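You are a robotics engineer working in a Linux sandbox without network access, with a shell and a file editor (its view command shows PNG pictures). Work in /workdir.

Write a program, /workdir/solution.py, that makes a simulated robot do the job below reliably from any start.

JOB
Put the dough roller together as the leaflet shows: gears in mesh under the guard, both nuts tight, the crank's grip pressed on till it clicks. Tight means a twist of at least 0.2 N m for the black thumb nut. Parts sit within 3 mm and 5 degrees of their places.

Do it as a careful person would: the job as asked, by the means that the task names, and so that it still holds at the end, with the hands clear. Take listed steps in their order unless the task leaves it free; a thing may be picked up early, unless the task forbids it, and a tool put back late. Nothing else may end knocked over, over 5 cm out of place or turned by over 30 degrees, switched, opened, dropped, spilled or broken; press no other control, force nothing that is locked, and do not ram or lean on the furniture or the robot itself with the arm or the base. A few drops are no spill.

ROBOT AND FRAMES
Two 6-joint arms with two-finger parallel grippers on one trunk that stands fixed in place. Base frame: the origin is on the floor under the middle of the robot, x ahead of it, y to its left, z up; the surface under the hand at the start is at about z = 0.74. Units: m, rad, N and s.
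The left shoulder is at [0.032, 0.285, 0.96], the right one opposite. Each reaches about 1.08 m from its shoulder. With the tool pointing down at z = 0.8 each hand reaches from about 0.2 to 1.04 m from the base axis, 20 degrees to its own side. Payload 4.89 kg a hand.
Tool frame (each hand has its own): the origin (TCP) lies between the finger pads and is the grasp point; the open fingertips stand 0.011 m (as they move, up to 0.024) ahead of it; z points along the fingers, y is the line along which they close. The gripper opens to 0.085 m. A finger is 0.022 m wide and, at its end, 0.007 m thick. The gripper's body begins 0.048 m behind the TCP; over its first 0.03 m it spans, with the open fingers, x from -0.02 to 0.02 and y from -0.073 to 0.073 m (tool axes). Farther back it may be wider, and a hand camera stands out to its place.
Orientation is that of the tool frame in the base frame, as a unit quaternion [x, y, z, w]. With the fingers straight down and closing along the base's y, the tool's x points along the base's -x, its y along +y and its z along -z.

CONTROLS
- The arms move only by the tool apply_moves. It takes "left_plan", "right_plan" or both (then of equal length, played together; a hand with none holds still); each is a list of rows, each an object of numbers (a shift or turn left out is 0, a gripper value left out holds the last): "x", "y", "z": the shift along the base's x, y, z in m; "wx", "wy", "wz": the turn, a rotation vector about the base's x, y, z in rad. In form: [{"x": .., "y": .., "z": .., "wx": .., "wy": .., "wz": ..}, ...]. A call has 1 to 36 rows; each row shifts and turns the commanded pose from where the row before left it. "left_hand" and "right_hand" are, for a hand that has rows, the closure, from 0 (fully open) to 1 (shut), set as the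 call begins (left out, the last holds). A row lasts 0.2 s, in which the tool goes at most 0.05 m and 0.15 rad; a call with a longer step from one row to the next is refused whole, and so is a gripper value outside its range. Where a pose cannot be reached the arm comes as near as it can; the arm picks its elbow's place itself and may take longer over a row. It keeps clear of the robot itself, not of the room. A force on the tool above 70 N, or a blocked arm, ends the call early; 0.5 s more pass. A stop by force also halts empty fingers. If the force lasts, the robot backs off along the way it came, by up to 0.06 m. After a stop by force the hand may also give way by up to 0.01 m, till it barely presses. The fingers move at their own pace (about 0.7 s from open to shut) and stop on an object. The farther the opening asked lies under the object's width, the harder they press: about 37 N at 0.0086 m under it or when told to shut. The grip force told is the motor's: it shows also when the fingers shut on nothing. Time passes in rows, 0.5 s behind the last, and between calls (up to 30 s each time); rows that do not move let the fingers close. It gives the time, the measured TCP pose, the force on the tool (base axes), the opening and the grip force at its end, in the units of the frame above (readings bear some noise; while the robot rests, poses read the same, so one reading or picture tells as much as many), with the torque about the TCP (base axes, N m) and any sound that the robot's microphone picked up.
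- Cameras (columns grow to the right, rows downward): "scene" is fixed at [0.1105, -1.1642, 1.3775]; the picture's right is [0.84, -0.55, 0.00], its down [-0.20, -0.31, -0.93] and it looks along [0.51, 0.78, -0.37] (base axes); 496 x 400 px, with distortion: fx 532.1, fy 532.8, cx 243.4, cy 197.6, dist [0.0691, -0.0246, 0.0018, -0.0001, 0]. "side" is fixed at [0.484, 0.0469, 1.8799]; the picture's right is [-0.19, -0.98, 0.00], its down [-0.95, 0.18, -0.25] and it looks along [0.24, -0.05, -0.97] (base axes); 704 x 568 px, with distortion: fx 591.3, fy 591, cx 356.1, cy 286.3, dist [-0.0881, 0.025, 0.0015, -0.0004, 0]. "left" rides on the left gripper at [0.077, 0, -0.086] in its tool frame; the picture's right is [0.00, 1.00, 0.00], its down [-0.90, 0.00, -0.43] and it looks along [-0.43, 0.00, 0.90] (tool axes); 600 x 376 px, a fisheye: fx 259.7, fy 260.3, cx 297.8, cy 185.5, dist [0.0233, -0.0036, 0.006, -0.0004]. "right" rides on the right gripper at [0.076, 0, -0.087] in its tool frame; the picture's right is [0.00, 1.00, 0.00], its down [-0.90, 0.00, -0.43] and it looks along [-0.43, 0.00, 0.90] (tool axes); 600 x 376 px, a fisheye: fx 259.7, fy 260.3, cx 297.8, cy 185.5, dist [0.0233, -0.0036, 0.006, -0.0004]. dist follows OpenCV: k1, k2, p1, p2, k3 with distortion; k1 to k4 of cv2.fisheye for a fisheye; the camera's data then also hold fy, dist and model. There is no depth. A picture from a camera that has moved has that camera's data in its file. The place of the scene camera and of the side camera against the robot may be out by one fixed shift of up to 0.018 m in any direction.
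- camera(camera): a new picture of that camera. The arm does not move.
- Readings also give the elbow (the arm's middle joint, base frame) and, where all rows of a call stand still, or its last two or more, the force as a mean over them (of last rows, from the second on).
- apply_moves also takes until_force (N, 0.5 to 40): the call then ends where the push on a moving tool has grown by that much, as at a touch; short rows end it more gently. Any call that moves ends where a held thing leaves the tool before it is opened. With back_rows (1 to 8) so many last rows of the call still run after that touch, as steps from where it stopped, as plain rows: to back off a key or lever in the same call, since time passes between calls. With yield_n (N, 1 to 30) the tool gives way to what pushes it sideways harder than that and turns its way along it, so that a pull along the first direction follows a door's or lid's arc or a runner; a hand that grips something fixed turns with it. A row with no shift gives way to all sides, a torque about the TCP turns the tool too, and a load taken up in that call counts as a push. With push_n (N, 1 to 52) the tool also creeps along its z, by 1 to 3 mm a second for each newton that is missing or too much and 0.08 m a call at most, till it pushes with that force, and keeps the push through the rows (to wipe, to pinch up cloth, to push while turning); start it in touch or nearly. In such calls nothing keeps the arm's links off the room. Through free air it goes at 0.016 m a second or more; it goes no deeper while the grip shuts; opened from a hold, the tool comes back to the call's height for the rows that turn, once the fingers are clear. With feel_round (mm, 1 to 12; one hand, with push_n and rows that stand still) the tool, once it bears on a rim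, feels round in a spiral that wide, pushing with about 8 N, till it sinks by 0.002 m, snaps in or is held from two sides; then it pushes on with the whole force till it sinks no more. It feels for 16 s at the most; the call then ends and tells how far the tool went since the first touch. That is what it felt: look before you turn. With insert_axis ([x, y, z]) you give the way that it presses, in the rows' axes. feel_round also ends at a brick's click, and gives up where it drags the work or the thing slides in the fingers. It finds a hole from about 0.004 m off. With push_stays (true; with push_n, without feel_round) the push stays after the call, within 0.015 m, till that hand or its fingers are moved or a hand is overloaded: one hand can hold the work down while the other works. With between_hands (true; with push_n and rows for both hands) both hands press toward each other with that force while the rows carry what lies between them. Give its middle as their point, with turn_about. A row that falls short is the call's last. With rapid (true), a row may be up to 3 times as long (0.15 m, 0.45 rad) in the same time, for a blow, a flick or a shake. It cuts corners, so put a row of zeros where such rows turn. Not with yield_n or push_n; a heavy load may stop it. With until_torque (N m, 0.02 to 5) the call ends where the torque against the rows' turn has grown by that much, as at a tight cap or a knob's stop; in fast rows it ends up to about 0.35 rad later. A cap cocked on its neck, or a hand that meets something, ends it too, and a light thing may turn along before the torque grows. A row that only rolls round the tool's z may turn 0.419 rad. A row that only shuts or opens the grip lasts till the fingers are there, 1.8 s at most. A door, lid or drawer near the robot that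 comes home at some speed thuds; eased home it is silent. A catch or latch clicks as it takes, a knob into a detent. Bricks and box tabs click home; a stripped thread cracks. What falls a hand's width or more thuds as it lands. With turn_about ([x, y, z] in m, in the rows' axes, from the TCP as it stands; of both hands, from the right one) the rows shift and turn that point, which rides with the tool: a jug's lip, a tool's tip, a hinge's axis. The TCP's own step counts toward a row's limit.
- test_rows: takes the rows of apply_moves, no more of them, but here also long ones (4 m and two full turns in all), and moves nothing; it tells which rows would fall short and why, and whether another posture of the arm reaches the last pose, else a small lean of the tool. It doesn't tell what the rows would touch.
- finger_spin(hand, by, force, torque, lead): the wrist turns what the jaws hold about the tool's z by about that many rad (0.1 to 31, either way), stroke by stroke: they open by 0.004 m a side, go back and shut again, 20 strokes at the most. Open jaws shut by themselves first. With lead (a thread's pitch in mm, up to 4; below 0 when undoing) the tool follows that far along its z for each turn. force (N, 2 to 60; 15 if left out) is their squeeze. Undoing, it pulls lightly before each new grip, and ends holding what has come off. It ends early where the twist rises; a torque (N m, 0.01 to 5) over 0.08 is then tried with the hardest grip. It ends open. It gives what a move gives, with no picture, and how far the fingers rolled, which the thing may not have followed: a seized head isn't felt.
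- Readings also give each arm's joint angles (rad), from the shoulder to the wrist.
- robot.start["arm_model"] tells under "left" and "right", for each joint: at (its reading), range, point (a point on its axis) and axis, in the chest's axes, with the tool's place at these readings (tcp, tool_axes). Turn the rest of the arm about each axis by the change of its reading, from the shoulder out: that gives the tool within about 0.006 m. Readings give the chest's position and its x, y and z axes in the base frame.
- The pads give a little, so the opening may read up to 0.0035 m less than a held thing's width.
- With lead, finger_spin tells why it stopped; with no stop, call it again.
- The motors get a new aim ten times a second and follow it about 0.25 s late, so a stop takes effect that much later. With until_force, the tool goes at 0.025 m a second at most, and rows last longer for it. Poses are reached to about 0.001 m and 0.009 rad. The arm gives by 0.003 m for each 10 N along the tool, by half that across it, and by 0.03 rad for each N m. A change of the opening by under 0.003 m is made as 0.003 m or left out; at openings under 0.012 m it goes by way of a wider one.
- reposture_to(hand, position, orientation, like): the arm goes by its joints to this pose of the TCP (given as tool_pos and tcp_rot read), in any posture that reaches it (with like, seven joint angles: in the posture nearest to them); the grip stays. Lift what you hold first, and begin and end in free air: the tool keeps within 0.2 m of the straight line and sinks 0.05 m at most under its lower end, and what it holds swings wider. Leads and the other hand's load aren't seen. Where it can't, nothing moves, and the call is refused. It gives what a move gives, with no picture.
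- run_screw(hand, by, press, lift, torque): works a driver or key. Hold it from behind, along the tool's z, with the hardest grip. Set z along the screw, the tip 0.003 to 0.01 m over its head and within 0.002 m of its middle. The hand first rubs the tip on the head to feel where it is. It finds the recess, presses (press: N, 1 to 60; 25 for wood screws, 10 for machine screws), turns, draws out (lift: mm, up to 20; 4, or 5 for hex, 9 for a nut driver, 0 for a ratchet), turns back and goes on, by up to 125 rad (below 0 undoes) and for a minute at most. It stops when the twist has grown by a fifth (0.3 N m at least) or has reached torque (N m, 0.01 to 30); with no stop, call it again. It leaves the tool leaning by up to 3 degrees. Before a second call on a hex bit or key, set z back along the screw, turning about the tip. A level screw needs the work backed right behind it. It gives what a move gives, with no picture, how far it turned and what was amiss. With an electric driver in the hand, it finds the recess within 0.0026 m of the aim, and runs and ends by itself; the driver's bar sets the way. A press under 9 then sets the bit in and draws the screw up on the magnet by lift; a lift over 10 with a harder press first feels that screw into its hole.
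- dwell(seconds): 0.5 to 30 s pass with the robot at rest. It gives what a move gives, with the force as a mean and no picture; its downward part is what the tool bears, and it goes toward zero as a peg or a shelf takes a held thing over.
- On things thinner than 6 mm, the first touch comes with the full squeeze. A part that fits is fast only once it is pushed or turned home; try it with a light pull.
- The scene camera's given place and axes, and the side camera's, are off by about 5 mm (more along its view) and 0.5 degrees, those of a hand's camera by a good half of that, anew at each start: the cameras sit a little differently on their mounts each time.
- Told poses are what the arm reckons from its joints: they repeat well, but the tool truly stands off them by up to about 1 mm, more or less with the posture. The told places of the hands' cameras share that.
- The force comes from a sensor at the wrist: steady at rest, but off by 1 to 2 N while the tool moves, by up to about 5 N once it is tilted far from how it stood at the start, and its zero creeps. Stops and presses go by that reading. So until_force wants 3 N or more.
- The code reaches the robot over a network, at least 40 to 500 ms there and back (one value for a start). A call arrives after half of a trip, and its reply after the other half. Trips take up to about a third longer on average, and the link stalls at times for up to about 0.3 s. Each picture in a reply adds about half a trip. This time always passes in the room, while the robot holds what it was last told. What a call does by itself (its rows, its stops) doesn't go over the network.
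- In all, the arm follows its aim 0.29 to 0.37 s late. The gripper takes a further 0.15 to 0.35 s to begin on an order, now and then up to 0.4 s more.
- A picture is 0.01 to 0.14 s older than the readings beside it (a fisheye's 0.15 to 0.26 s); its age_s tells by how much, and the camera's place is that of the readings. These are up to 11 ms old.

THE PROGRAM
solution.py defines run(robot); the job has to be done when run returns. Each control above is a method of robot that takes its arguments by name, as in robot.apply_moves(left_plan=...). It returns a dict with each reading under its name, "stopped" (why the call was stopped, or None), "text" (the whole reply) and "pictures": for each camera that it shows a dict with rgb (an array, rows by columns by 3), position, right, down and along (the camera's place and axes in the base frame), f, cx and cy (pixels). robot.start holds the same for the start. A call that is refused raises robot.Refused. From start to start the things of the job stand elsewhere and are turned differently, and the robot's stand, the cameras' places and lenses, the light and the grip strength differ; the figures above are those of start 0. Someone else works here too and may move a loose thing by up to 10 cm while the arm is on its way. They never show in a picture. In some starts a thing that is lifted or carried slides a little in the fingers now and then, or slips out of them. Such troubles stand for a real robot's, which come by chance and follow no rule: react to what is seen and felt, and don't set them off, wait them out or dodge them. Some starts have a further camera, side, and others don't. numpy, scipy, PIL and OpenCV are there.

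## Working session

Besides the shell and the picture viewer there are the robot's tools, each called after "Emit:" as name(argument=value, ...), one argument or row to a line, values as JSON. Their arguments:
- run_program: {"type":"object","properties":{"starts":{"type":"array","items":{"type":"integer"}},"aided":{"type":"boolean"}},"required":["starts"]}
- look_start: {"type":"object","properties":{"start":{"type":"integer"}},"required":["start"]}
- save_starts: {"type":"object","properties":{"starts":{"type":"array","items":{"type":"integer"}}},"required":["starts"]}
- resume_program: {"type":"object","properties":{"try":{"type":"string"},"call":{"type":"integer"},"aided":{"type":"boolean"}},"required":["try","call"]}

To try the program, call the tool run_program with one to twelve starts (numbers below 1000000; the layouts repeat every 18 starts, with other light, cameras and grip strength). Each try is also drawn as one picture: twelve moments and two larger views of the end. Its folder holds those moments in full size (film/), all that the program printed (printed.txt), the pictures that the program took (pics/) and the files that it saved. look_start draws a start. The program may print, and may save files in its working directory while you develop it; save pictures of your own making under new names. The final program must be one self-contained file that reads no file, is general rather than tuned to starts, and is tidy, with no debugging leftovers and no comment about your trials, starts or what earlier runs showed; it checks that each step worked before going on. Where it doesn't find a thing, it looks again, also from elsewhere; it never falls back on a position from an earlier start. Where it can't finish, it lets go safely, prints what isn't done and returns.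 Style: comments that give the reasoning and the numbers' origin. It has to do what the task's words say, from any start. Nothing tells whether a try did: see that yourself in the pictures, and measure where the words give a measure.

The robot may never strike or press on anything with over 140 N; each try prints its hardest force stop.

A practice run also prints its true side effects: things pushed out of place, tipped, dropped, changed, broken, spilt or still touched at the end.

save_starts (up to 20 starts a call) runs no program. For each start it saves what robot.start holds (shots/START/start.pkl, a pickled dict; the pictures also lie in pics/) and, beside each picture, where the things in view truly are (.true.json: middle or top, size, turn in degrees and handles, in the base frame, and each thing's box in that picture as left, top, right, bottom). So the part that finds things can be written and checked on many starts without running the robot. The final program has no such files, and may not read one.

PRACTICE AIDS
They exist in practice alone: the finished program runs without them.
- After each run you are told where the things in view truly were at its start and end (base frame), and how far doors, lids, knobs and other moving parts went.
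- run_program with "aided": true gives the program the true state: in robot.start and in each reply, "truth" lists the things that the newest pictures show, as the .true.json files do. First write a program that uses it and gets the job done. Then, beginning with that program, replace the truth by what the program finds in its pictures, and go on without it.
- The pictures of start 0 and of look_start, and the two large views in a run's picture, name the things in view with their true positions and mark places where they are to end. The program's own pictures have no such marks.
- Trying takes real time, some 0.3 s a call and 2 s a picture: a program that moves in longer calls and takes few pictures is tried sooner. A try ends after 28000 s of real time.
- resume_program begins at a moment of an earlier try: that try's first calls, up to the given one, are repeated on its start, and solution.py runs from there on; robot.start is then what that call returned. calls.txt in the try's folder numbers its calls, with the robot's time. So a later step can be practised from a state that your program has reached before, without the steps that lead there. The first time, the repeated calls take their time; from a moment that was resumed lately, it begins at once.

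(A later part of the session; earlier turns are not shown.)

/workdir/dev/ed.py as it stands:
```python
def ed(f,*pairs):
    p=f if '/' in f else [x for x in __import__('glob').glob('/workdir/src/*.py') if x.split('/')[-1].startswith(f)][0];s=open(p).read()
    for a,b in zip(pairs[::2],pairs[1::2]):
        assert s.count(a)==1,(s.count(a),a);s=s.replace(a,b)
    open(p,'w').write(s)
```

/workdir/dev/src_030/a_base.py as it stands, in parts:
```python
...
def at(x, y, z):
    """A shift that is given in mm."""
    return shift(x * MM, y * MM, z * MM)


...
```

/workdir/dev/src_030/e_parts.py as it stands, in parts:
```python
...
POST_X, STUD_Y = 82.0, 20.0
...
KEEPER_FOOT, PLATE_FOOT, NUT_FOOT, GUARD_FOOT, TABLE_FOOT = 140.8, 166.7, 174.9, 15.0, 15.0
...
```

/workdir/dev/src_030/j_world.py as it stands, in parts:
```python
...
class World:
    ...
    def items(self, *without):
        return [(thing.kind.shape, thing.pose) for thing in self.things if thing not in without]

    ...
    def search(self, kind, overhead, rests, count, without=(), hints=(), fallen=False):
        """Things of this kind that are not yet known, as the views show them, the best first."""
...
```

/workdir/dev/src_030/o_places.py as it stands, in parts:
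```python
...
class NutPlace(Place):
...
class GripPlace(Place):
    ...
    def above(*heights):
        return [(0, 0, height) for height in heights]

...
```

```bash
cd /workdir; python3 - <<'E'
import re,glob,collections
D=collections.defaultdict(list)
for f in sorted(glob.glob('runs/0[23][0149]_start*/log.txt')):
    if f[5:8] not in ('024','029','030'): continue
    cur=None
    for l in open(f):
        m=re.search(r'STEP do (.*?)( at the .*)? t=',l)
        if m: cur=m.group(1)
        m=re.search(r'  enter \[(.*)\] (\S+)',l)
        if m: D[cur].append(float(m.group(2)))
for k,v in D.items(): print(k,' '.join(f'{x:g}' for x in sorted(v)),'\n')
E
for s in 67 68 70 71 72 73 74 77 84; do echo "== $s"; grep -E "SETBACK|SLID|FIND|found|ASIDE|NUDGE|REFUSED" runs/030_start$s/log.txt | cut -c1-170;  grep -E "fitted crank grip" runs/030_start$s/log.txt | tail -4| cut -c1-170; done
```

```text
drive roller -1.5 -0.7 -0.7 -0.7 -0.6 -0.5 -0.5 -0.5 -0.4 -0.4 -0.4 -0.4 -0.3 -0.3 -0.3 -0.3 -0.3 -0.2 -0.2 -0.1 -0.1 -0 0 0 -0 0.1 0.1 0.2 0.3 0.4 

bronze block -0.9 -0.8 -0.7 -0.7 -0.7 -0.7 -0.7 -0.6 -0.6 -0.6 -0.5 -0.5 -0.5 -0.5 -0.4 -0.4 -0.3 -0.3 -0.3 -0.3 -0.2 -0.2 -0.2 -0.2 -0.2 -0.2 -0.1 -0.1 -0.1 -0.1 -0.1 -0.1 -0 -0 -0 0 0.1 0.1 0.1 0.1 0.1 0.1 0.2 0.2 0.2 0.2 0.3 0.3 0.4 0.4 0.5 0.5 0.5 0.5 0.6 0.6 1.2 1.3 20.3 35.1 57.1 57.5 59.7 61.9 

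top roller -0.8 -0.7 -0.3 -0.2 -0.2 -0.1 -0.1 0 0 0 -0 -0 0.1 0.1 0.1 0.2 0.2 0.2 0.3 0.3 0.3 0.3 0.4 0.5 0.5 0.6 0.8 1 1.8 

keeper -0.9 -0.9 -0.7 -0.7 -0.6 -0.6 -0.6 -0.5 -0.4 -0.4 -0.4 -0.4 -0.4 -0.4 -0.4 -0.4 -0.3 -0.3 -0.3 -0.3 -0.2 -0.2 -0.1 -0.1 -0.1 -0.1 -0 0 -0 -0 -0 -0 0.1 0.1 0.1 0.1 0.1 0.2 0.2 0.2 0.2 0.2 0.2 0.2 0.2 0.2 0.3 0.3 0.3 0.4 0.4 0.4 0.5 0.5 0.9 1.3 1.6 2 5.5 19.2 20.5 20.9 20.9 21.1 

guard -0.6 -0.4 -0.2 -0.1 -0.1 -0 0 0.1 0.1 0.3 0.4 0.5 0.5 0.6 0.6 0.8 0.8 0.8 0.9 0.9 1 1 1 1.1 1.1 1.1 1.2 1.3 1.3 1.3 1.3 1.3 1.4 1.4 1.5 1.5 1.5 1.5 1.6 2.4 13.7 14.4 

top plate -0.6 -0.6 -0.6 -0.5 -0.5 -0.4 -0.4 -0.3 -0.3 -0.3 -0.3 -0.3 -0.3 -0.2 -0.2 -0.2 -0.1 -0.1 -0.1 0 0.1 0.1 0.1 0.3 0.3 0.3 0.4 0.6 0.8 17.9 19.4 19.5 

thumb nut -3.7 2.1 5 5.1 5.2 5.2 5.3 5.3 5.3 5.3 5.3 5.3 5.3 5.4 5.5 5.5 5.5 5.5 5.5 5.5 5.6 5.6 5.6 5.6 5.6 5.7 5.7 5.7 5.7 5.7 5.7 5.7 5.8 5.8 5.8 5.8 5.8 5.9 5.9 5.9 5.9 5.9 5.9 6 6 6 6 6 6 6.2 6.3 6.3 9.2 9.8 10.1 10.3 10.4 

dough table -0.5 -0.4 -0.2 -0.1 -0.1 0 -0 0 -0 0.1 0.1 0.2 0.2 0.3 0.3 0.3 0.4 0.4 0.4 0.4 0.4 0.4 0.5 0.5 0.6 0.6 0.6 0.6 0.6 0.7 0.7 0.7 0.7 0.7 0.7 0.8 0.9 0.9 0.9 1 1 1 1 1 1 1 1.1 1.2 1.3 1.4 1.4 1.5 1.5 2.3 11.5 12.2 12.4 12.5 

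crank -2.1 -2.1 -2.1 -2 -1.7 -1.7 -1.6 -1.5 -1.4 -1.4 -1.3 -1.3 -1.2 -1.2 -1.1 -1.1 -0.9 -0.9 -0.8 -0.7 -0.6 -0.5 -0.4 -0.4 -0.2 -0.2 0.1 14.4 14.8 14.9 14.9 15.3 15.9 16.1 16.2 16.3 16.4 16.6 17.7 17.7 17.7 17.8 18.6 19 19.8 

crank's grip -2 -1.9 -1.9 -1.8 -1.8 -1.4 -1.4 -1.3 -1.2 -1.1 -1.1 -1 -0.9 -0.7 2.6 4.6 6.2 6.4 7.2 7.6 8.5 9.7 9.8 10.3 13.1 13.1 15.2 16.4 21.9 23.5 23.8 24 24.7 25.3 

== 67
[544]   fitted crank grip q0.90 [-3.93  0.6   0.02] [ 0.02 -0.88 -0.22] seat [-107.93    1.94   30.14]
[567]   fitted crank grip q0.95 [-0.2   0.35  0.35] [ 0.02 -0.49 -0.4 ] seat [-104.2     2.39   30.48]
[577]   fitted crank grip q0.98 [-0.29 -0.88  0.56] [-0.   -0.62 -0.27] seat [-104.29   -0.88   30.66]
[584]   fitted crank grip q0.99 [-0.17 -0.39 -0.14] [ 0.    0.01 -0.28] seat [-104.17   -1.14   29.96]
== 68
[195]   HELD 1 55 78 SLID [-1.77  0.02  4.48 -0.23 -2.2  -0.02] 0.86 1.07
[259] SETBACK stopped in row 5 (right hand): the held thing left the tool; the commanded pose is now the measured one < do fill fit_in guarded >
[266] FIND AGAIN guard
[276]   found [ -0.16 -17.25 -14.23] [0.25 0.   1.1 ]
[276] FIND AGAIN guard
[286]   found [ 0.17 -0.74  0.25] [-0.14 -0.01  0.21]
[470]   HELD 1 -21 152 SLID [-1.02 -0.2  13.41 -0.41 -1.96 -0.09] 0.64 1.27
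[473]   HELD 2 -28 186 SLID [-0.51 -0.25 18.38 -0.37 -0.87 -0.3 ] 0.63 1.15
[599]   fitted crank grip q1.00 [ 0.07 -3.63  0.32] [-3.   -0.48  0.31] seat [-103.93   -3.63   30.42]
[608]   fitted crank grip q1.00 [-0.04  3.    0.36] [ 0.   -0.49  0.56] seat [-104.04    3.     30.46]
[617]   fitted crank grip q1.01 [ 0.17 -2.38  0.32] [ 0.01 -0.56  0.33] seat [-103.83   -2.38   30.42]
[624]   fitted crank grip q0.63 [ 0.23 -0.94 -0.19] [ 0.    0.03 -0.01] seat [-103.77   -3.48   29.95]
== 70
[360] FIND AGAIN crank
[370]   found [-27.21  58.37   0.05] [ 0.03  0.01 -0.45]
[577]   fitted crank grip q0.00 [-27.    -3.53  -0.  ] [-3.    0.   -0.01] seat [-131.     -1.69   30.12]
[577]   fitted crank grip q0.34 [-0.07 -0.42 -0.05] [ 0.    0.01 -0.13] seat [-104.07    1.42   30.08]
[577]   fitted crank grip q0.00 [0. 0. 0.] [0. 0. 0.] seat [-104.      1.84   30.12]
[581]   fitted crank grip q0.86 [-1.69 -0.61 -0.67] [-0.   -0.28 -0.1 ] seat [-105.69    1.22   29.46]
== 71
[608]   fitted crank grip q1.34 [ 0.62  0.05 -0.44] [-0.   -0.17 -0.2 ] seat [-103.38    4.58   29.81]
[618]   fitted crank grip q0.99 [ 0.94 -3.45 -0.89] [ 0.   -0.17 -0.19] seat [-103.06   -3.45   29.21]
[627]   fitted crank grip q0.99 [-0.    0.65  0.06] [-0.05  0.03 -0.36] seat [-104.      0.65   30.16]
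[636]   fitted crank grip q1.12 [ 0.66  0.29 -0.3 ] [-0.   -0.15 -0.05] seat [-103.34    1.12   29.8 ]
== 72
[76] SET ASIDE crank grip
[605]   fitted crank grip q1.12 [-0.11 -0.16 -0.57] [ 0.01 -0.05  0.06] seat [-104.11   -5.14   29.72]
[615]   fitted crank grip q0.88 [-0.31 -0.35 -0.12] [-0.01 -0.31 -0.53] seat [-104.31   -0.35   29.98]
[618]   fitted crank grip q1.14 [ 0.23  0.08 -0.35] [-0.01 -0.09 -0.3 ] seat [-103.77   -0.     29.75]
[624]   fitted crank grip q1.14 [ 0.74 -0.67 -0.13] [0.01 0.06 0.16] seat [-103.26   -0.53   29.97]
== 73
[542]   fitted crank grip q1.00 [0.49 1.03 0.66] [-0.01 -0.58 -0.03] seat [-103.51   -4.61   31.  ]
[552]   fitted crank grip q0.87 [ 0.47  2.05 -0.36] [-0.01 -0.4   0.17] seat [-103.53    2.05   29.74]
[555]   fitted crank grip q1.27 [ 0.83 -0.35 -0.46] [ 0.01 -0.27 -0.68] seat [-103.17    1.6    29.67]
[561]   fitted crank grip q1.21 [ 0.6   0.63 -0.73] [-0.   -0.21 -0.16] seat [-103.4     2.54   29.39]
== 74
[131] SETBACK the bronze block is not where it was < do fill take grab >
[140] FIND AGAIN bronze block
[150]   found [-34.55 -50.12   0.02] [  0.05   0.02 179.68]
[660]   fitted crank grip q0.93 [-0.24  2.16  0.21] [-0.   -0.32 -0.16] seat [-104.24    2.16   30.31]
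[669]   fitted crank grip q0.90 [-0.65 -2.15  0.22] [ 0.01 -0.49  0.12] seat [-104.65   -2.15   30.32]
[672]   fitted crank grip q1.11 [ 0.03 -0.34 -0.21] [ 0.01 -0.12 -0.24] seat [-103.97   -2.54   29.92]
[678]   fitted crank grip q1.13 [-0.07 -0.27  0.04] [ 0.01 -0.14 -0.21] seat [-104.07   -2.68   30.18]
== 77
[417]   HELD 1 81 113 SLID [-0.72 -0.68  1.74  0.85  0.12  0.35] 1.1 1.21
[486]   HELD 1 -21 6 SLID [-0.07 -3.64  2.35  3.64 -7.93 -3.  ] 0.17 0.34
[488]   HELD 2 2 68 SLID [-1.57 -3.97  3.54  3.25 -5.24 -4.79] 0.42 0.66
[579]   fitted crank grip q1.28 [ 0.89 -0.78 -0.42] [ 0.02 -0.27 -0.68] seat [-103.11    2.17   29.74]
[589]   fitted crank grip q0.81 [-0.8  -1.4   0.53] [-0.01 -0.4   0.02] seat [-104.8    -1.4    30.63]
[592]   fitted crank grip q0.91 [-0.07 -0.52 -0.56] [ 0.04 -0.13  0.19] seat [-104.07   -1.94   29.56]
[598]   fitted crank grip q1.13 [ 0.24  0.2  -0.09] [ 0.   -0.04  0.46] seat [-103.76   -1.82   30.04]
== 84
[564]   fitted crank grip q0.95 [-1.81 -0.41 -1.06] [-0.04 -1.04 -0.34] seat [-105.81    0.22   29.04]
[588]   fitted crank grip q0.96 [-0.48 -1.13  0.44] [-0.   -0.67 -0.2 ] seat [-104.48   -0.75   30.54]
[595]   fitted crank grip q1.18 [-0.1   0.05 -0.04] [-0.    0.01 -0.08] seat [-104.1    -0.61   30.06]
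```

```bash
cd /workdir; for r in runs/030_start*; do echo "${r:5}: "; sed -n '/STEP do crank t/,$p' $r/log.txt | grep -E "hexagon|  crank [-0-9]|fitted crank grip|grab|STEP|push" | sed -E 's/^\[([0-9]+)\] *crank ([-0-9.]+) .*/\1 known \2/; s/^\[([0-9]+)\] *fitted crank grip (q[0-9.]+).*seat \[ *[-0-9.]+ +([-0-9.]+).*/\1 G\3 \2/; s/^\[([0-9]+)\] *push.*/P/; s/^\[([0-9]+)\] *grab ([a-z]+) (.*) lean([0-9]+).*/GRAB \2 \3 \4/; s/.*STEP (.*) t=.*/<\1>/; s/.*hexagon roll/H/' | uniq | tr '\n' ';'; echo; done
```

```text
030_start67: 
<do crank>;H -10.5;GRAB left crank 30;512 known -10.6;516 known 0.2;<do crank's grip>;GRAB left crank grip 11;530 known 0.8;537 known 1.5;544 G1.94 q0.90;[551]    . apply 13 {'push_n': 30.0, 'push_stays': True} t=1955.5 F[-5.4 -8.  29.5] M[-0.41  0.01  0.04] w0.0  ;P;567 G2.39 q0.95;GRAB left crank grip 16;577 G-0.88 q0.98;<review >;584 G-1.14 q0.99;
030_start68: 
<do crank>;H -6.0;GRAB left crank 30;532 known -6.2;536 known 0.4;539 known 0.4;<do crank's grip>;GRAB left crank grip 11;552 known 1.9;559 known 1.6;565 G1.95 q0.95;[572]    . apply 13 {'push_n': 30.0, 'push_stays': True} t=2021.8 F[-4.4 -2.  30.6] M[-0.19  0.21  0.02] w0.0  ;P;589 G2.35 q0.97;GRAB left crank grip 16;599 G-3.63 q1.00;GRAB left crank grip 16;608 G3. q1.00;GRAB left crank grip 15;617 G-2.38 q1.01;<review >;624 G-3.48 q0.63;
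030_start69: 

030_start70: 
<do crank>;H -6.0;GRAB left crank 30;486 known -5.9;490 known 0.1;<do crank's grip>;GRAB right crank grip 4;GRAB left crank grip 11;522 known 0.6;529 known 1.4;536 G1.55 q0.99;[543]    . apply 13 {'push_n': 30.0, 'push_stays': True} t=1756.3 F[-6.8 -3.1 29.8] M[-0.17  0.05 -0.02] w0.0  ;P;559 G-4.32 q0.92;GRAB left crank grip 15;569 G1.77 q0.92;<review >;577 G-1.69 q0.00;577 G1.42 q0.34;577 G1.84 q0.00;581 G1.22 q0.86;
030_start71: 
<do crank>;H -6.0;GRAB left crank 45;538 known -6.1;542 known -0.0;545 known -0.0;<do crank's grip>;GRAB left crank grip 11;561 known 1.0;567 known 1.5;574 G2.05 q0.79;577 G4.01 q0.91;[585]    . apply 13 {'push_n': 30.0, 'push_stays': True} t=1931.1 F[-7.4  5.4 32.4] M[0.06 0.17 0.  ] w0.0  ;P;605 G4.59 q0.88;608 G4.58 q1.34;GRAB right crank grip 16;618 G-3.45 q0.99;GRAB right crank grip 15;627 G0.65 q0.99;<review >;636 G1.12 q1.12;
030_start72: 
<do crank>;H 0.0;GRAB left crank 30;544 known -3.3;548 known -0.2;551 known -0.2;<do crank's grip>;GRAB left crank grip 4;566 known -3.9;573 known -3.9;580 G-4.06 q0.89;583 G-3.33 q1.21;[590]    . apply 13 {'push_n': 30.0, 'push_stays': True} t=2112.9 F[-4.2 -3.7 29.8] M[-0.04  0.15  0.01] w0.0  ;P;602 G-4.9 q0.89;605 G-5.14 q1.12;GRAB left crank grip 16;615 G-0.35 q0.88;618 G-0. q1.14;<review >;624 G-0.53 q1.14;
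030_start73: 
<do crank>;H 9.0;GRAB left crank 30;GRAB right crank 60;479 known 9.3;483 known 0.1;486 known 0.1;<do crank's grip>;GRAB left crank grip 4;499 known -4.3;507 known -4.3;514 G-5.77 q0.89;517 G-5.46 q1.05;[525]    . apply 13 {'push_n': 30.0, 'push_stays': True} t=1837.2 F[-6.  -3.6 29.6] M[-0.13  0.13  0.03] w0.0  ;P;542 G-4.61 q1.00;GRAB left crank grip 16;552 G2.05 q0.87;555 G1.6 q1.27;<review >;561 G2.54 q1.21;
030_start74: 
<do crank>;H 6.0;GRAB left crank 0;GRAB right crank 30;528 known 5.9;532 known -0.1;535 known -0.1;<do crank's grip>;GRAB left crank grip 4;GRAB right crank grip 11;569 known 4.4;576 known 4.4;581 known 4.4;587 known 4.4;593 known 4.4;601 G5.79 q0.90;604 G6.51 q0.99;606 G6.07 q1.13;[614]    . apply 13 {'push_n': 30.0, 'push_stays': True} t=2061.8 F[-12.6   6.8  27.1] M[0.26 0.24 0.01] w0.0  ;P;637 G5.9 q0.94;GRAB right crank grip 16;647 G-1.92 q0.90;650 G-2.55 q1.17;GRAB right crank grip 15;660 G2.16 q0.93;GRAB right crank grip 15;669 G-2.15 q0.90;672 G-2.54 q1.11;<review >;678 G-2.68 q1.13;
030_start77: 
<do crank>;H -10.5;GRAB left crank 45;503 known -10.5;507 known 0.2;510 known 0.2;<do crank's grip>;GRAB left crank grip 4;524 known 1.1;531 known 1.1;539 G-1.8 q0.74;542 G-0.74 q1.13;[549]    . apply 13 {'push_n': 30.0, 'push_stays': True} t=1977.6 F[-5.7 -5.8 30.6] M[-0.07  0.11  0.01] w0.0  ;P;566 G-2.35 q0.90;GRAB left crank grip 15;576 G3.02 q0.88;579 G2.17 q1.28;GRAB left crank grip 15;589 G-1.4 q0.81;592 G-1.94 q0.91;<review >;598 G-1.82 q1.13;
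030_start84: 
<do crank>;H -13.5;GRAB left crank 0;GRAB right crank 30;525 known -13.4;529 known 0.2;532 known 0.2;<do crank's grip>;GRAB left crank grip 4;548 known 0.5;551 known 0.5;556 known 0.5;564 G0.22 q0.95;[572]    . apply 13 {'push_n': 30.0, 'push_stays': True} t=2019.8 F[-4.6  1.5 29.3] M[0.21 0.38 0.02] w0.0  ;P;588 G-0.75 q0.96;<review >;595 G-0.61 q1.18;
```

```bash
cd /workdir/dev; cat > _e.py <<'E'
from ed import ed
ed('o_', '''        # A nut that has found its stud sinks 3 mm over it before the thread begins.
        *(NutPlace(f"thumb nut {end}", kinds.nut, at(s * POST_X, -s * STUD_Y, NUT_FOOT), above(42, 16), rest=8)
''', '''        # A nut that has found its stud sinks over half of its 12 mm before the thread begins.
        # One that stays higher stands on the stud's tip, and would fall off as the fingers open.
        *(NutPlace(f"thumb nut {end}", kinds.nut, at(s * POST_X, -s * STUD_Y, NUT_FOOT), above(42, 16), rest=5.5)
''')
ed('q_', '''            # The shaft rolls up its seat by some degrees before it slides, and would roll back by as much.
            beyond = -roll - 7 * np.sign(roll)
''', '''            # The shaft lags by some 5 degrees, from the play in the socket and in its seats.
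            beyond = -roll - 5 * np.sign(roll)
''')
E
python3 _e.py; cd ..; cat src/a_base.py src/b_shape.py src/c_grip.py src/f_kinds.py
```

```text
"""Puts the dough roller together in the order of its leaflet.

The hands' cameras do all the seeing. A survey finds the parts by their outlines and colours, and
pictures of the frame from many sides measure how each camera sits on its hand. From then on each
part is measured just before it is taken, and again in the hand, in one picture with the place it
goes to, so that the errors of arm and camera cancel. Every fit is felt going in and looked at
afterwards; a part that was moved, slid or fell is looked for anew and taken again.
"""

import contextlib
import functools
import itertools

import cv2
import numpy as np
from scipy import ndimage
from scipy.spatial import ConvexHull
from scipy.spatial.transform import Rotation

MM = 0.001
EX, EY, EZ = np.eye(3)
HANDS = ("left", "right")
OTHER = {"left": "right", "right": "left"}
# The height of the table's top, from the robot's description.
FLOOR = 0.74


class Setback(Exception):
    """A step went wrong in a way that a fresh look and another attempt may mend."""

    # How many of a step's attempts this uses up.
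    weight = 1


class Missing(Setback):
    """A thing was looked for everywhere, and from several sides, in vain."""

    weight = 4


# ---------------------------------------------------------------------------------------------
# Poses: 4 x 4 matrices, in metres. Where it says so, a function takes stacks of them as well.
# ---------------------------------------------------------------------------------------------

def unit(v):
    v = np.asarray(v, float)
    return v / (np.linalg.norm(v, axis=-1, keepdims=True) + 1e-12)


def pose(rotation=None, position=(0, 0, 0)):
    T = np.eye(4)
    if rotation is not None:
        T[:3, :3] = rotation
    T[:3, 3] = position
    return T


def shift(x=0.0, y=0.0, z=0.0):
    return pose(None, (x, y, z))


def at(x, y, z):
    """A shift that is given in mm."""
    return shift(x * MM, y * MM, z * MM)


def turn(axis, degrees):
    return pose(cv2.Rodrigues(np.radians(degrees) * np.asarray(axis, float))[0])


def inverse(T):
    return pose(T[:3, :3].T, -T[:3, :3].T @ T[:3, 3])


def apply(T, points):
    return np.asarray(points, float) @ T[:3, :3].T + T[:3, 3]


def moved(T, by):
    """T, or a stack, shifted in the outer axes."""
    T = T.copy()
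    T[..., :3, 3] += by
    return T


def twisted(T, twist):
    """T shifted by twist[:3] and turned about its own origin by twist[3:], in the outer axes."""
    return pose(cv2.Rodrigues(np.array(twist[3:], float))[0] @ T[:3, :3], T[:3, 3] + twist[:3])


def twist_between(A, B):
    return np.r_[B[:3, 3] - A[:3, 3], Rotation.from_matrix(B[:3, :3] @ A[:3, :3].T).as_rotvec()]


def gap_between(A, B):
    """Distance (m) and angle (degrees) between two poses."""
    twist = twist_between(A, B)
    return np.linalg.norm(twist[:3]), np.degrees(np.linalg.norm(twist[3:]))


def line_between(A, B, step, swing=0.14):
    """Evenly spaced poses after A up to B, at most step (m) and swing (rad) apart."""
    twist = twist_between(A, B)
    count = int(max(np.linalg.norm(twist[:3]) / step, np.linalg.norm(twist[3:]) / swing)) + 1
    return [twisted(A, twist * (k + 1) / count) for k in range(count)]


def axes_from(z, y):
    """The rotation with this z axis whose y axis lies nearest to the given one."""
    z = unit(z)
    x = unit(np.cross(y, z))
    return np.stack([x, np.cross(z, x), z], 1)


def levelled(T):
    """T turned by the least angle that makes its z axis point straight up."""
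    return twisted(T, np.r_[0, 0, 0, np.cross(T[:3, 2], EZ)])


def grounded(T):
    """T levelled, and with its origin on the table."""
    return moved(levelled(T), (FLOOR - T[2, 3]) * EZ)


# ---------------------------------------------------------------------------------------------
# Shapes: unions of convex solids. They are given in mm and kept in metres.
# ---------------------------------------------------------------------------------------------

def along_axis(u, v, w, axis):
    """Points from section coordinates (u, v) and a run w along the axis 'x', 'y' or 'z'."""
    u, v, w = np.broadcast_arrays(u, v, w)
    return np.stack({"x": (w, u, v), "y": (u, w, v), "z": (u, v, w)}[axis], -1) * MM


class Solid:
    """A convex body with its straight edges, its round edges and, if turned, its mantle."""

    def __init__(self, corners, lines=(), rings=(), mantle=None):
        self.corners, self.lines, self.rings, self.mantle = corners, lines, rings, mantle
        planes = ConvexHull(corners).equations
        self.planes = planes[np.unique(planes.round(5) + 0.0, axis=0, return_index=True)[1]]


def prism(section, start, end, axis="z"):
    u, v = np.array(section, float).T
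    low, high = along_axis(u, v, start, axis), along_axis(u, v, end, axis)
    before, after = unit(low - np.roll(low, 1, 0)), unit(np.roll(low, -1, 0) - low)
    sharp = (before * after).sum(1) < 0.8
    lines = [*zip(low, np.roll(low, 1, 0)), *zip(high, np.roll(high, 1, 0)),
             *zip(low[sharp], high[sharp])]
    return Solid(np.r_[low, high], lines)


def box(x0, x1, y0, y1, z0, z1):
    return prism([(x0, y0), (x1, y0), (x1, y1), (x0, y1)], z0, z1)


def rounded(x0, x1, y0, y1, radius):
    corners = [(x1 - radius, y1 - radius), (x0 + radius, y1 - radius),
               (x0 + radius, y0 + radius), (x1 - radius, y0 + radius)]
    return [(x + radius * np.cos(a), y + radius * np.sin(a))
            for k, (x, y) in enumerate(corners) for a in np.radians(90 * k + np.arange(4) * 30)]


def ring(radius, at, centre=(0, 0), axis="z"):
    return along_axis(*centre, at, axis), np.eye(3)["xyz".index(axis)], radius * MM


def lathe(profile, centre=(0, 0), axis="z", creases=(0, -1)):
    """A convex turned body from (run, radius) pairs; creases tells which of them show as edges."""
    run, radius = np.array(profile, float).T
    angle = np.arange(12)[:, None] * np.pi / 6
    corners = along_axis(centre[0] + radius * np.cos(angle), centre[1] + radius * np.sin(angle),
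                         run, axis).reshape(-1, 3)
    rings = [ring(r, w, centre, axis) for w, r in profile]
    return Solid(corners, (), [rings[k] for k in creases], rings)


def stack_planes(solids):
    """All planes as one array (solid, face, 4), padded with planes that hold everything."""
    planes = np.zeros((len(solids), max(len(s.planes) for s in solids), 4))
    planes[..., 3] = -10.0
    for row, solid in zip(planes, solids):
        row[:len(solid.planes)] = solid.planes
    return planes


def sunk(points, items):
    """How deep the points reach into the table or into the (shape, pose) items."""
    return max([FLOOR - points[:, 2].min()] + [-shape.distance(apply(inverse(T), points)).min() for shape, T in items])


class Shape:
    """Solids, plus sample points on the edges and mantles that a camera can make out."""

    def __init__(self, solids, holes=(), step=2.0):
        self.solids, self.planes = solids, stack_planes(solids)
        self.corners = np.concatenate([s.corners for s in solids])
        self.low, self.high = self.corners.min(0), self.corners.max(0)
        self.middle = (self.low + self.high) / 2
        self.radius = np.linalg.norm(self.corners - self.middle, axis=1).max()
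        self.boxes = [((s.corners.min(0) + s.corners.max(0)) / 2, np.ptp(s.corners, axis=0) / 2) for s in solids]
        self.step = step * MM
        self._sample_edges(holes)
        self._sample_mantles()

    def _spread(self, length):
        count = max(1, int(length / self.step + 0.4))
        return (np.arange(count)[:, None] + 0.5) / count

    def _ring_samples(self, centre, axis, radius):
        u, v = np.roll(axis, 1), np.roll(axis, 2)
        angle = 2 * np.pi * self._spread(max(2 * np.pi * radius, 12 * self.step))
        return np.c_[centre + radius * (np.cos(angle) * u + np.sin(angle) * v),
                     np.cos(angle) * v - np.sin(angle) * u]

    def _sample_edges(self, holes):
        straight = [np.zeros((0, 6))]
        for a, b in (line for s in self.solids for line in s.lines):
            points = a + (b - a) * self._spread(np.linalg.norm(b - a))
            straight.append(np.c_[points, np.tile(unit(b - a), (len(points), 1))])
        straight = np.concatenate(straight)
        # An edge that lies in a flat face of the union, or inside it, does not show.
        u = unit(np.cross(straight[:, 3:], (0.31, 0.52, 0.8)))
        v = np.cross(straight[:, 3:], u)
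        filled = sum(self.distance(straight[:, :3] + 0.2 * MM * (np.cos(a) * u + np.sin(a) * v)) < 0
                     for a in np.arange(16) * np.pi / 8)
        rings = [r for s in self.solids for r in s.rings] + list(holes)
        self.edges = np.concatenate([straight[(filled != 8) & (filled < 14)]]
                                    + [self._ring_samples(*r) for r in rings])

    def _sample_mantles(self):
        rows = [np.zeros((0, 8))]
        for mantle in (s.mantle for s in self.solids if s.mantle):
            for (a, axis, ra), (b, _, rb) in zip(mantle, mantle[1:]):
                run = (b - a) @ axis
                t = self._spread(abs(run))
                rows.append(np.c_[a + (b - a) * t, np.tile(axis, (len(t), 1)), ra + (rb - ra) * t,
                                  np.full(len(t), (rb - ra) / run)])
        self.mantles = np.concatenate(rows)

    def distance(self, points):
        """Distance to the nearest face plane: exact before a face, too small beside a corner."""
        flat = self.planes.reshape(-1, 4)
        heights = (flat[:, :3] @ points.T + flat[:, 3:]).reshape(*self.planes.shape[:2], -1)
        return heights.max(1).min(0)

    def outline(self, eye):
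        """Points and tangents of all edges, and of the mantles' outlines as seen from eye."""
        centre, axis, radius, slope = np.split(self.mantles, [3, 6, 7], 1)
        run = ((eye - centre) * axis).sum(1, keepdims=True)
        across = eye - centre - run * axis
        cosine = (radius + slope * run) / (np.linalg.norm(across, axis=1, keepdims=True) + 1e-9)
        real = np.abs(cosine[:, 0]) < 0.98
        u = unit(across)
        v = np.cross(axis, u) * np.sqrt(np.maximum(0, 1 - cosine ** 2))
        rows = [np.c_[centre + radius * out, unit(axis + slope * out)][real]
                for out in (cosine * u + v, cosine * u - v)]
        return np.split(np.concatenate([self.edges] + rows), 2, 1)

    def hides(self, eye, points, grow=-0.15 * MM):
        """Whether the line from eye to each point passes through the shape, grown by so much."""
        return self.entry(eye, points, grow) < 1

    def entry(self, eye, points, grow):
        """How much of each such line lies before the shape, from 0 to 1."""
        shares = np.ones(len(points))
        sight = points - eye
        nearest = np.clip(sight @ (self.middle - eye) / (sight ** 2).sum(1), 0, 1)
        close = np.linalg.norm(eye + nearest[:, None] * sight - self.middle, axis=1) < self.radius + 0.005
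        if close.any():
            flat = self.planes.reshape(-1, 4).astype(np.float32)
            rate = flat[:, :3] @ sight[close].T.astype(np.float32) + np.float32(1e-12)
            meet = -(flat[:, :3] @ eye + flat[:, 3] - grow).astype(np.float32)[:, None] / rate
            size = (*self.planes.shape[:2], -1)
            enter = np.where(rate < 0, meet, 0).reshape(size).max(1)
            leave = np.where(rate > 0, meet, 1).reshape(size).min(1)
            shares[close] = np.where(np.maximum(enter, 0) < leave, enter, 1).min(0).clip(0, 1)
        return shares


def finger_lead(opening):
    """How far the fingertips stand ahead of the TCP. The fingers swing on 57.5 mm links, which
    gives the 11 mm (open) to 24 mm (nearly shut) of the robot's description."""
    return (np.sqrt(57.5 ** 2 - (opening / MM / 2 - 5.5) ** 2) - 33.0) * MM


def link(a, b, radius, half_width):
    a, b = np.array(a, float), np.array(b, float)
    run = unit(b - a) * radius
    side = np.array([-run[1], run[0]])
    return prism([a - run + side, b + run + side, b + run - side, a - run - side], -half_width, half_width, "x")


_GRIPPERS = {}


def gripper_shape(opening):
    """The gripper in its tool frame, as it hides things from its own camera."""
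    key = int(round(opening / (0.5 * MM)))
    if key not in _GRIPPERS:
        inner, tip = key / 4, finger_lead(key * 0.5 * MM) / MM
        solids = [box(-30, 30, -38, 38, -140, -66)]
        for s in (1, -1):
            solids += [box(-11, 11, s * inner, s * (inner + 7.5), tip - 37.5, tip),
                       link((s * (inner + 8), tip - 24), (s * (inner + 8), tip - 44), 6, 8),
                       link((s * (inner + 8), tip - 44), (s * (inner + 25.5), tip - 51), 6.5, 14),
                       link((s * 13, -77.5), (s * (inner + 7.5), tip - 44.5), 6, 19.5),
                       link((s * (55 + inner / 6), -64 - inner * 0.56), (s * (inner + 25.5), tip - 51), 6, 14)]
        _GRIPPERS[key] = Shape(solids, step=6)
    return _GRIPPERS[key]


class Kind:
    """A sort of thing: its shape, its colours, the ways it can lie, and its symmetries."""

    def __init__(self, name, shape, colour, clarity, downs=(-EZ,), turns=(np.eye(4),), perch=None, gold_from=None):
        """clarity is the quality that judge() usually gives the real thing; downs holds the directions
        that can point down; perch is the height (mm) at which it lies on its board."""
        self.name, self.shape, self.clarity, self.turns = name, shape, clarity, np.array(turns)
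        # Poses on a level surface, with the middle over the origin; the usual one comes first.
        self.rests = [self._resting(unit(down)) for down in downs]
        self.first_rest = self.rests[0] if perch is None else shift(*(-shape.middle[:2]), perch * MM)
        inner = self._inner_points()
        golden = inner[:, 0] > (np.inf if gold_from is None else gold_from * MM)
        self.patches = [(colour, inner[~golden])] + [("gold", inner[golden])] * bool(golden.any())
        # For each grasp, the part's width between the pads as they touch it and once they have shut on it.
        self.grasps, (self.widths, self.spans, self.grasp_costs) = np.zeros((0, 4, 4)), np.zeros((3, 0))
        self.spheres, self.flips = self._cover(), self._flips()

    def _resting(self, down):
        tilt = turn(unit(np.cross(down, -EZ)) if down[2] < 0.99 else EX, np.degrees(np.arccos(-down[2])))
        x, y, _ = apply(tilt, self.shape.middle)
        return shift(-x, -y, -apply(tilt, self.shape.corners)[:, 2].min()) @ tilt

    def footing(self, T):
        """The height of the surface that the thing would rest on at T."""
        return apply(T, self.shape.corners)[:, 2].min()

    def nearest_turn(self, T, like):
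        """T under the symmetry that brings it nearest to the other pose."""
        poses = T @ self.turns
        return poses[np.einsum("nij,ij->n", poses[:, :3, :3], like[:3, :3]).argmax()]

    def misfit(self, A, B):
        """Distance (m) and angle (degrees) between two poses; a round part's spin does not count."""
        middle = shift(*self.shape.middle)
        distance, angle = gap_between(self.nearest_turn(A, B) @ middle, B @ middle)
        if len(self.turns) > 4:
            axis = unit(twist_between(*self.turns[:2])[3:])
            angle = np.degrees(np.arccos(min(1, (A[:3, :3] @ axis) @ (B[:3, :3] @ axis))))
        return distance, angle

    def alike(self, A, B):
        distance, angle = gap_between(self.nearest_turn(A, B), B)
        return distance < 6 * MM and angle < 20

    def _flips(self):
        """The half turns that leave the thing's box in place, or its main body, and so are easily overlooked."""
        flips, centres = [np.eye(4)], (self.shape.middle, self.shape.boxes[0][0])
        for centre, axis in itertools.product(centres, np.eye(3)):
            flip = shift(*centre) @ turn(axis, 180) @ shift(*-centre)
            if (np.linalg.norm(centre - self.shape.middle) < 3 * MM
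                    and all(distance > 2 * MM or angle > 20 for distance, angle in (self.misfit(flip, T) for T in flips))):
                flips.append(flip)
        return np.reshape(flips[1:], (-1, 4, 4))

    def _inner_points(self):
        """Points spread through the solids: wherever they are seen from, they show the surface."""
        random = np.random.default_rng(0)
        total = sum(np.prod(half) for _, half in self.shape.boxes)
        points = np.concatenate([middle + half * random.uniform(-0.8, 0.8, (int(150 * np.prod(half) / total), 3))
                                 for middle, half in self.shape.boxes])
        return points[self.shape.distance(points) < 0]

    def _cover(self):
        """Small spheres over the surface, by which a carried thing is kept clear of the others."""
        points = np.r_[self.shape.corners, self.shape.edges[:, :3], self.shape.outline(np.ones(3))[0]]
        cell = max(0.008, self.shape.radius / 6)
        points = points[np.unique(np.round(points / cell), axis=0, return_index=True)[1]]
        return np.c_[points, np.full(len(points), 2 * MM)]

    def pinch(self, point, across, width, bites, toward=-EZ, leans=range(-180, 180, 15), cost=0.0, span=None):
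        """Adds the grasps that close across the given direction on a point (mm), with the fingertips
        each of the bites (mm) past it, leaning every way that leaves the hand clear of the part."""
        body = Obstacles([(self.shape, np.eye(4))], room=False)
        spheres = hand_spheres((width + 10) * MM)
        for lean, bite, side in itertools.product(leans, bites, (1, -1)):
            z = apply(turn(across, lean), toward)
            tcp = np.array(point) * MM + z * (bite * MM - finger_lead(width * MM))
            grasp = pose(axes_from(z, side * np.array(across)), tcp)
            if body.clearance(placed(grasp, spheres)) > 0.5 * MM or self.name.endswith("roller"):
                self.grasps = np.r_[self.grasps, [grasp]]
                self.widths, self.spans = np.r_[self.widths, width * MM], np.r_[self.spans, (span or width) * MM]
                self.grasp_costs = np.r_[self.grasp_costs, cost + 0.12 * (max(bites) - bite)]

    def pinch_askew(self):
        """Adds grasps across a block's corners, for one that has fallen where the hand cannot be set
        square to it. It turns between the pads, so these only serve to take it to a free spot."""
        size = np.ptp(self.shape.corners, axis=0) / MM
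        for axis, angle in itertools.product(np.r_[np.eye(3), -np.eye(3)], (30, 60, 120, 150)):
            across = apply(turn(axis, angle), np.roll(axis, 1))
            self.pinch(self.shape.middle / MM, across, round(np.abs(across) @ size), [2], axis, range(-60, 61, 20),
                       cost=10, span=size.min())


def spun(axis, count):
    return [turn(axis, 360 * k / count) for k in range(count)]


class Kinds:
    """All kinds. Grasp widths are the measured sizes; bites keep the fingertips off the neighbours."""

    def __init__(self):
        sides = (-EZ, EX, EY, EZ)
        self.frame = Kind("frame", frame_shape(), "blue", 0.6)
        self.leaflet = Kind("leaflet", leaflet_shape(), "pale", 0.35)
        self.leaflet.patches.append(("blue", MM * np.array([on_leaflet(y, z) for y, z in LEAFLET_BLUES])))
        self.rack = Kind("rollers' rack", rack_shape(), "wood", 0.4)
        self.board = Kind("plate's board", plate_board_shape(), "wood", 0.4)
        # On the table a roller lies on its gear and its body's far end, at a slope of 0.9 degrees.
        lying = [(-0.016, 0, -1)]
        self.drive = Kind("drive roller", roller_shape(True), "pale", 0.4, lying, spun(EX, 6), 28.8, gold_from=96)
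        self.top = Kind("top roller", roller_shape(False), "pale", 0.4, lying, spun(EX, 12), 28.8, gold_from=96)
        self.bronze = Kind("bronze block", block_shape(35.4, 22.8), "gold", 0.48, sides, spun(EZ, 2))
        self.keeper = Kind("keeper", block_shape(25), "dark", 0.5, sides[:3],
                           spun(EZ, 2) + [shift(z=25 * MM) @ turn(axis, 180) for axis in (EX, EY)])
        self.guard = Kind("guard", guard_shape(), "red", 0.68, (-EZ, -EX, EX, EY, -EY))
        self.plate = Kind("top plate", plate_shape(), "pale", 0.72, turns=spun(EZ, 2), perch=15.5)
        self.nut = Kind("thumb nut", nut_shape(), "dark", 0.72, (-EZ, EZ, EX), spun(EZ, 24))
        self.table = Kind("dough table", dough_table_shape(), "pale", 0.56, (-EZ, EY, EZ, EX), spun(EZ, 2))
        self.crank = Kind("crank", crank_shape(), "pale", 0.56, (-EZ, (0.044, 1, 0), (0.044, -1, 0)))
        # The grip lies on its cone, whose flank slopes by 2.5 in 32.
        self.grip = Kind("crank grip", grip_shape(), "brown", 0.7, ((32, 0, -2.5), -EZ, EZ), spun(EZ, 24))
        self._add_grasps()
        # The loose parts and their numbers, the plainest first: each one found is ruled out for the next.
        # Both rollers are looked for as the short one.
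        self.stock = [(self.guard, 1), (self.plate, 1), (self.top, 2), (self.table, 2), (self.bronze, 2),
                      (self.grip, 1), (self.nut, 2), (self.keeper, 2), (self.crank, 1)]
        self.fixtures = self.frame, self.leaflet, self.rack, self.board

    def _add_grasps(self):
        for s in (1, -1):
            self.frame.pinch((s * POST_X, s * STUD_Y, 150), EX, 13.2, [14], leans=range(-40, 41, 10))
        for roller, roll in itertools.product((self.drive, self.top), np.arange(-30, 31, 7.5)):
            # The gear draws the centre of mass about 12 mm toward its end.
            roller.pinch((12, 0, 0), turn(EX, roll)[:3, 1], 33.8, [9], -turn(EX, roll)[:3, 2], range(-45, 46, 15))
        for block, height in ((self.bronze, 35.4), (self.keeper, 25)):
            block.pinch((0, 0, height - 6), EX, 20.9, [1, 3, 6, 10], leans=range(-60, 61, 15))
            block.pinch((0, 0, height / 2), EX, 20.9, [3, 8], cost=1)
            block.pinch((0, 0, height / 2), EY, 34.3, [0, 5], cost=1)
            block.pinch((0, 0, height / 2), EZ, height, [-3, 5], toward=EX, cost=2)
            block.pinch_askew()
        self.guard.pinch((0, 0, 134), EY, 54.8, [0, 6, 12], leans=range(-90, 91, 15))
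        self.guard.pinch((0, 0, 80), EY, 54.8, [2, 6], cost=1)
        self.guard.pinch((0, 0, 134), EX, 21, [6, 12], leans=range(-90, 91, 15), cost=2)
        self.plate.pinch((0, 0, 4), EY, 56, [0, 2.5, 5, 8], leans=range(-45, 46, 15))
        self.nut.pinch((0, 0, 9.7), EY, 25.9, [0, 2.5, 5])
        self.nut.pinch((0, 0, 7.2), EZ, 14.4, [4], toward=EX, leans=[0], cost=2)
        for x in (-66.9, 66.9):
            self.table.pinch((x, 0, 108), EX, 4, [2, 5, 8], leans=range(-45, 46, 15))
            for y in (-17, 17):
                self.table.pinch((x, y, 60), EX, 4, [8], cost=2)
        self.crank.pinch((0, 0, 13), EY, 23.9, [1, 4, 8, 11], leans=range(-60, 61, 15))
        self.crank.pinch((CRANK_THROW, 0, 28), EX, 8, [1, 5], cost=2)
        self.grip.pinch((0, 0, 38), EY, 22.9, [3, 6, 9])
```

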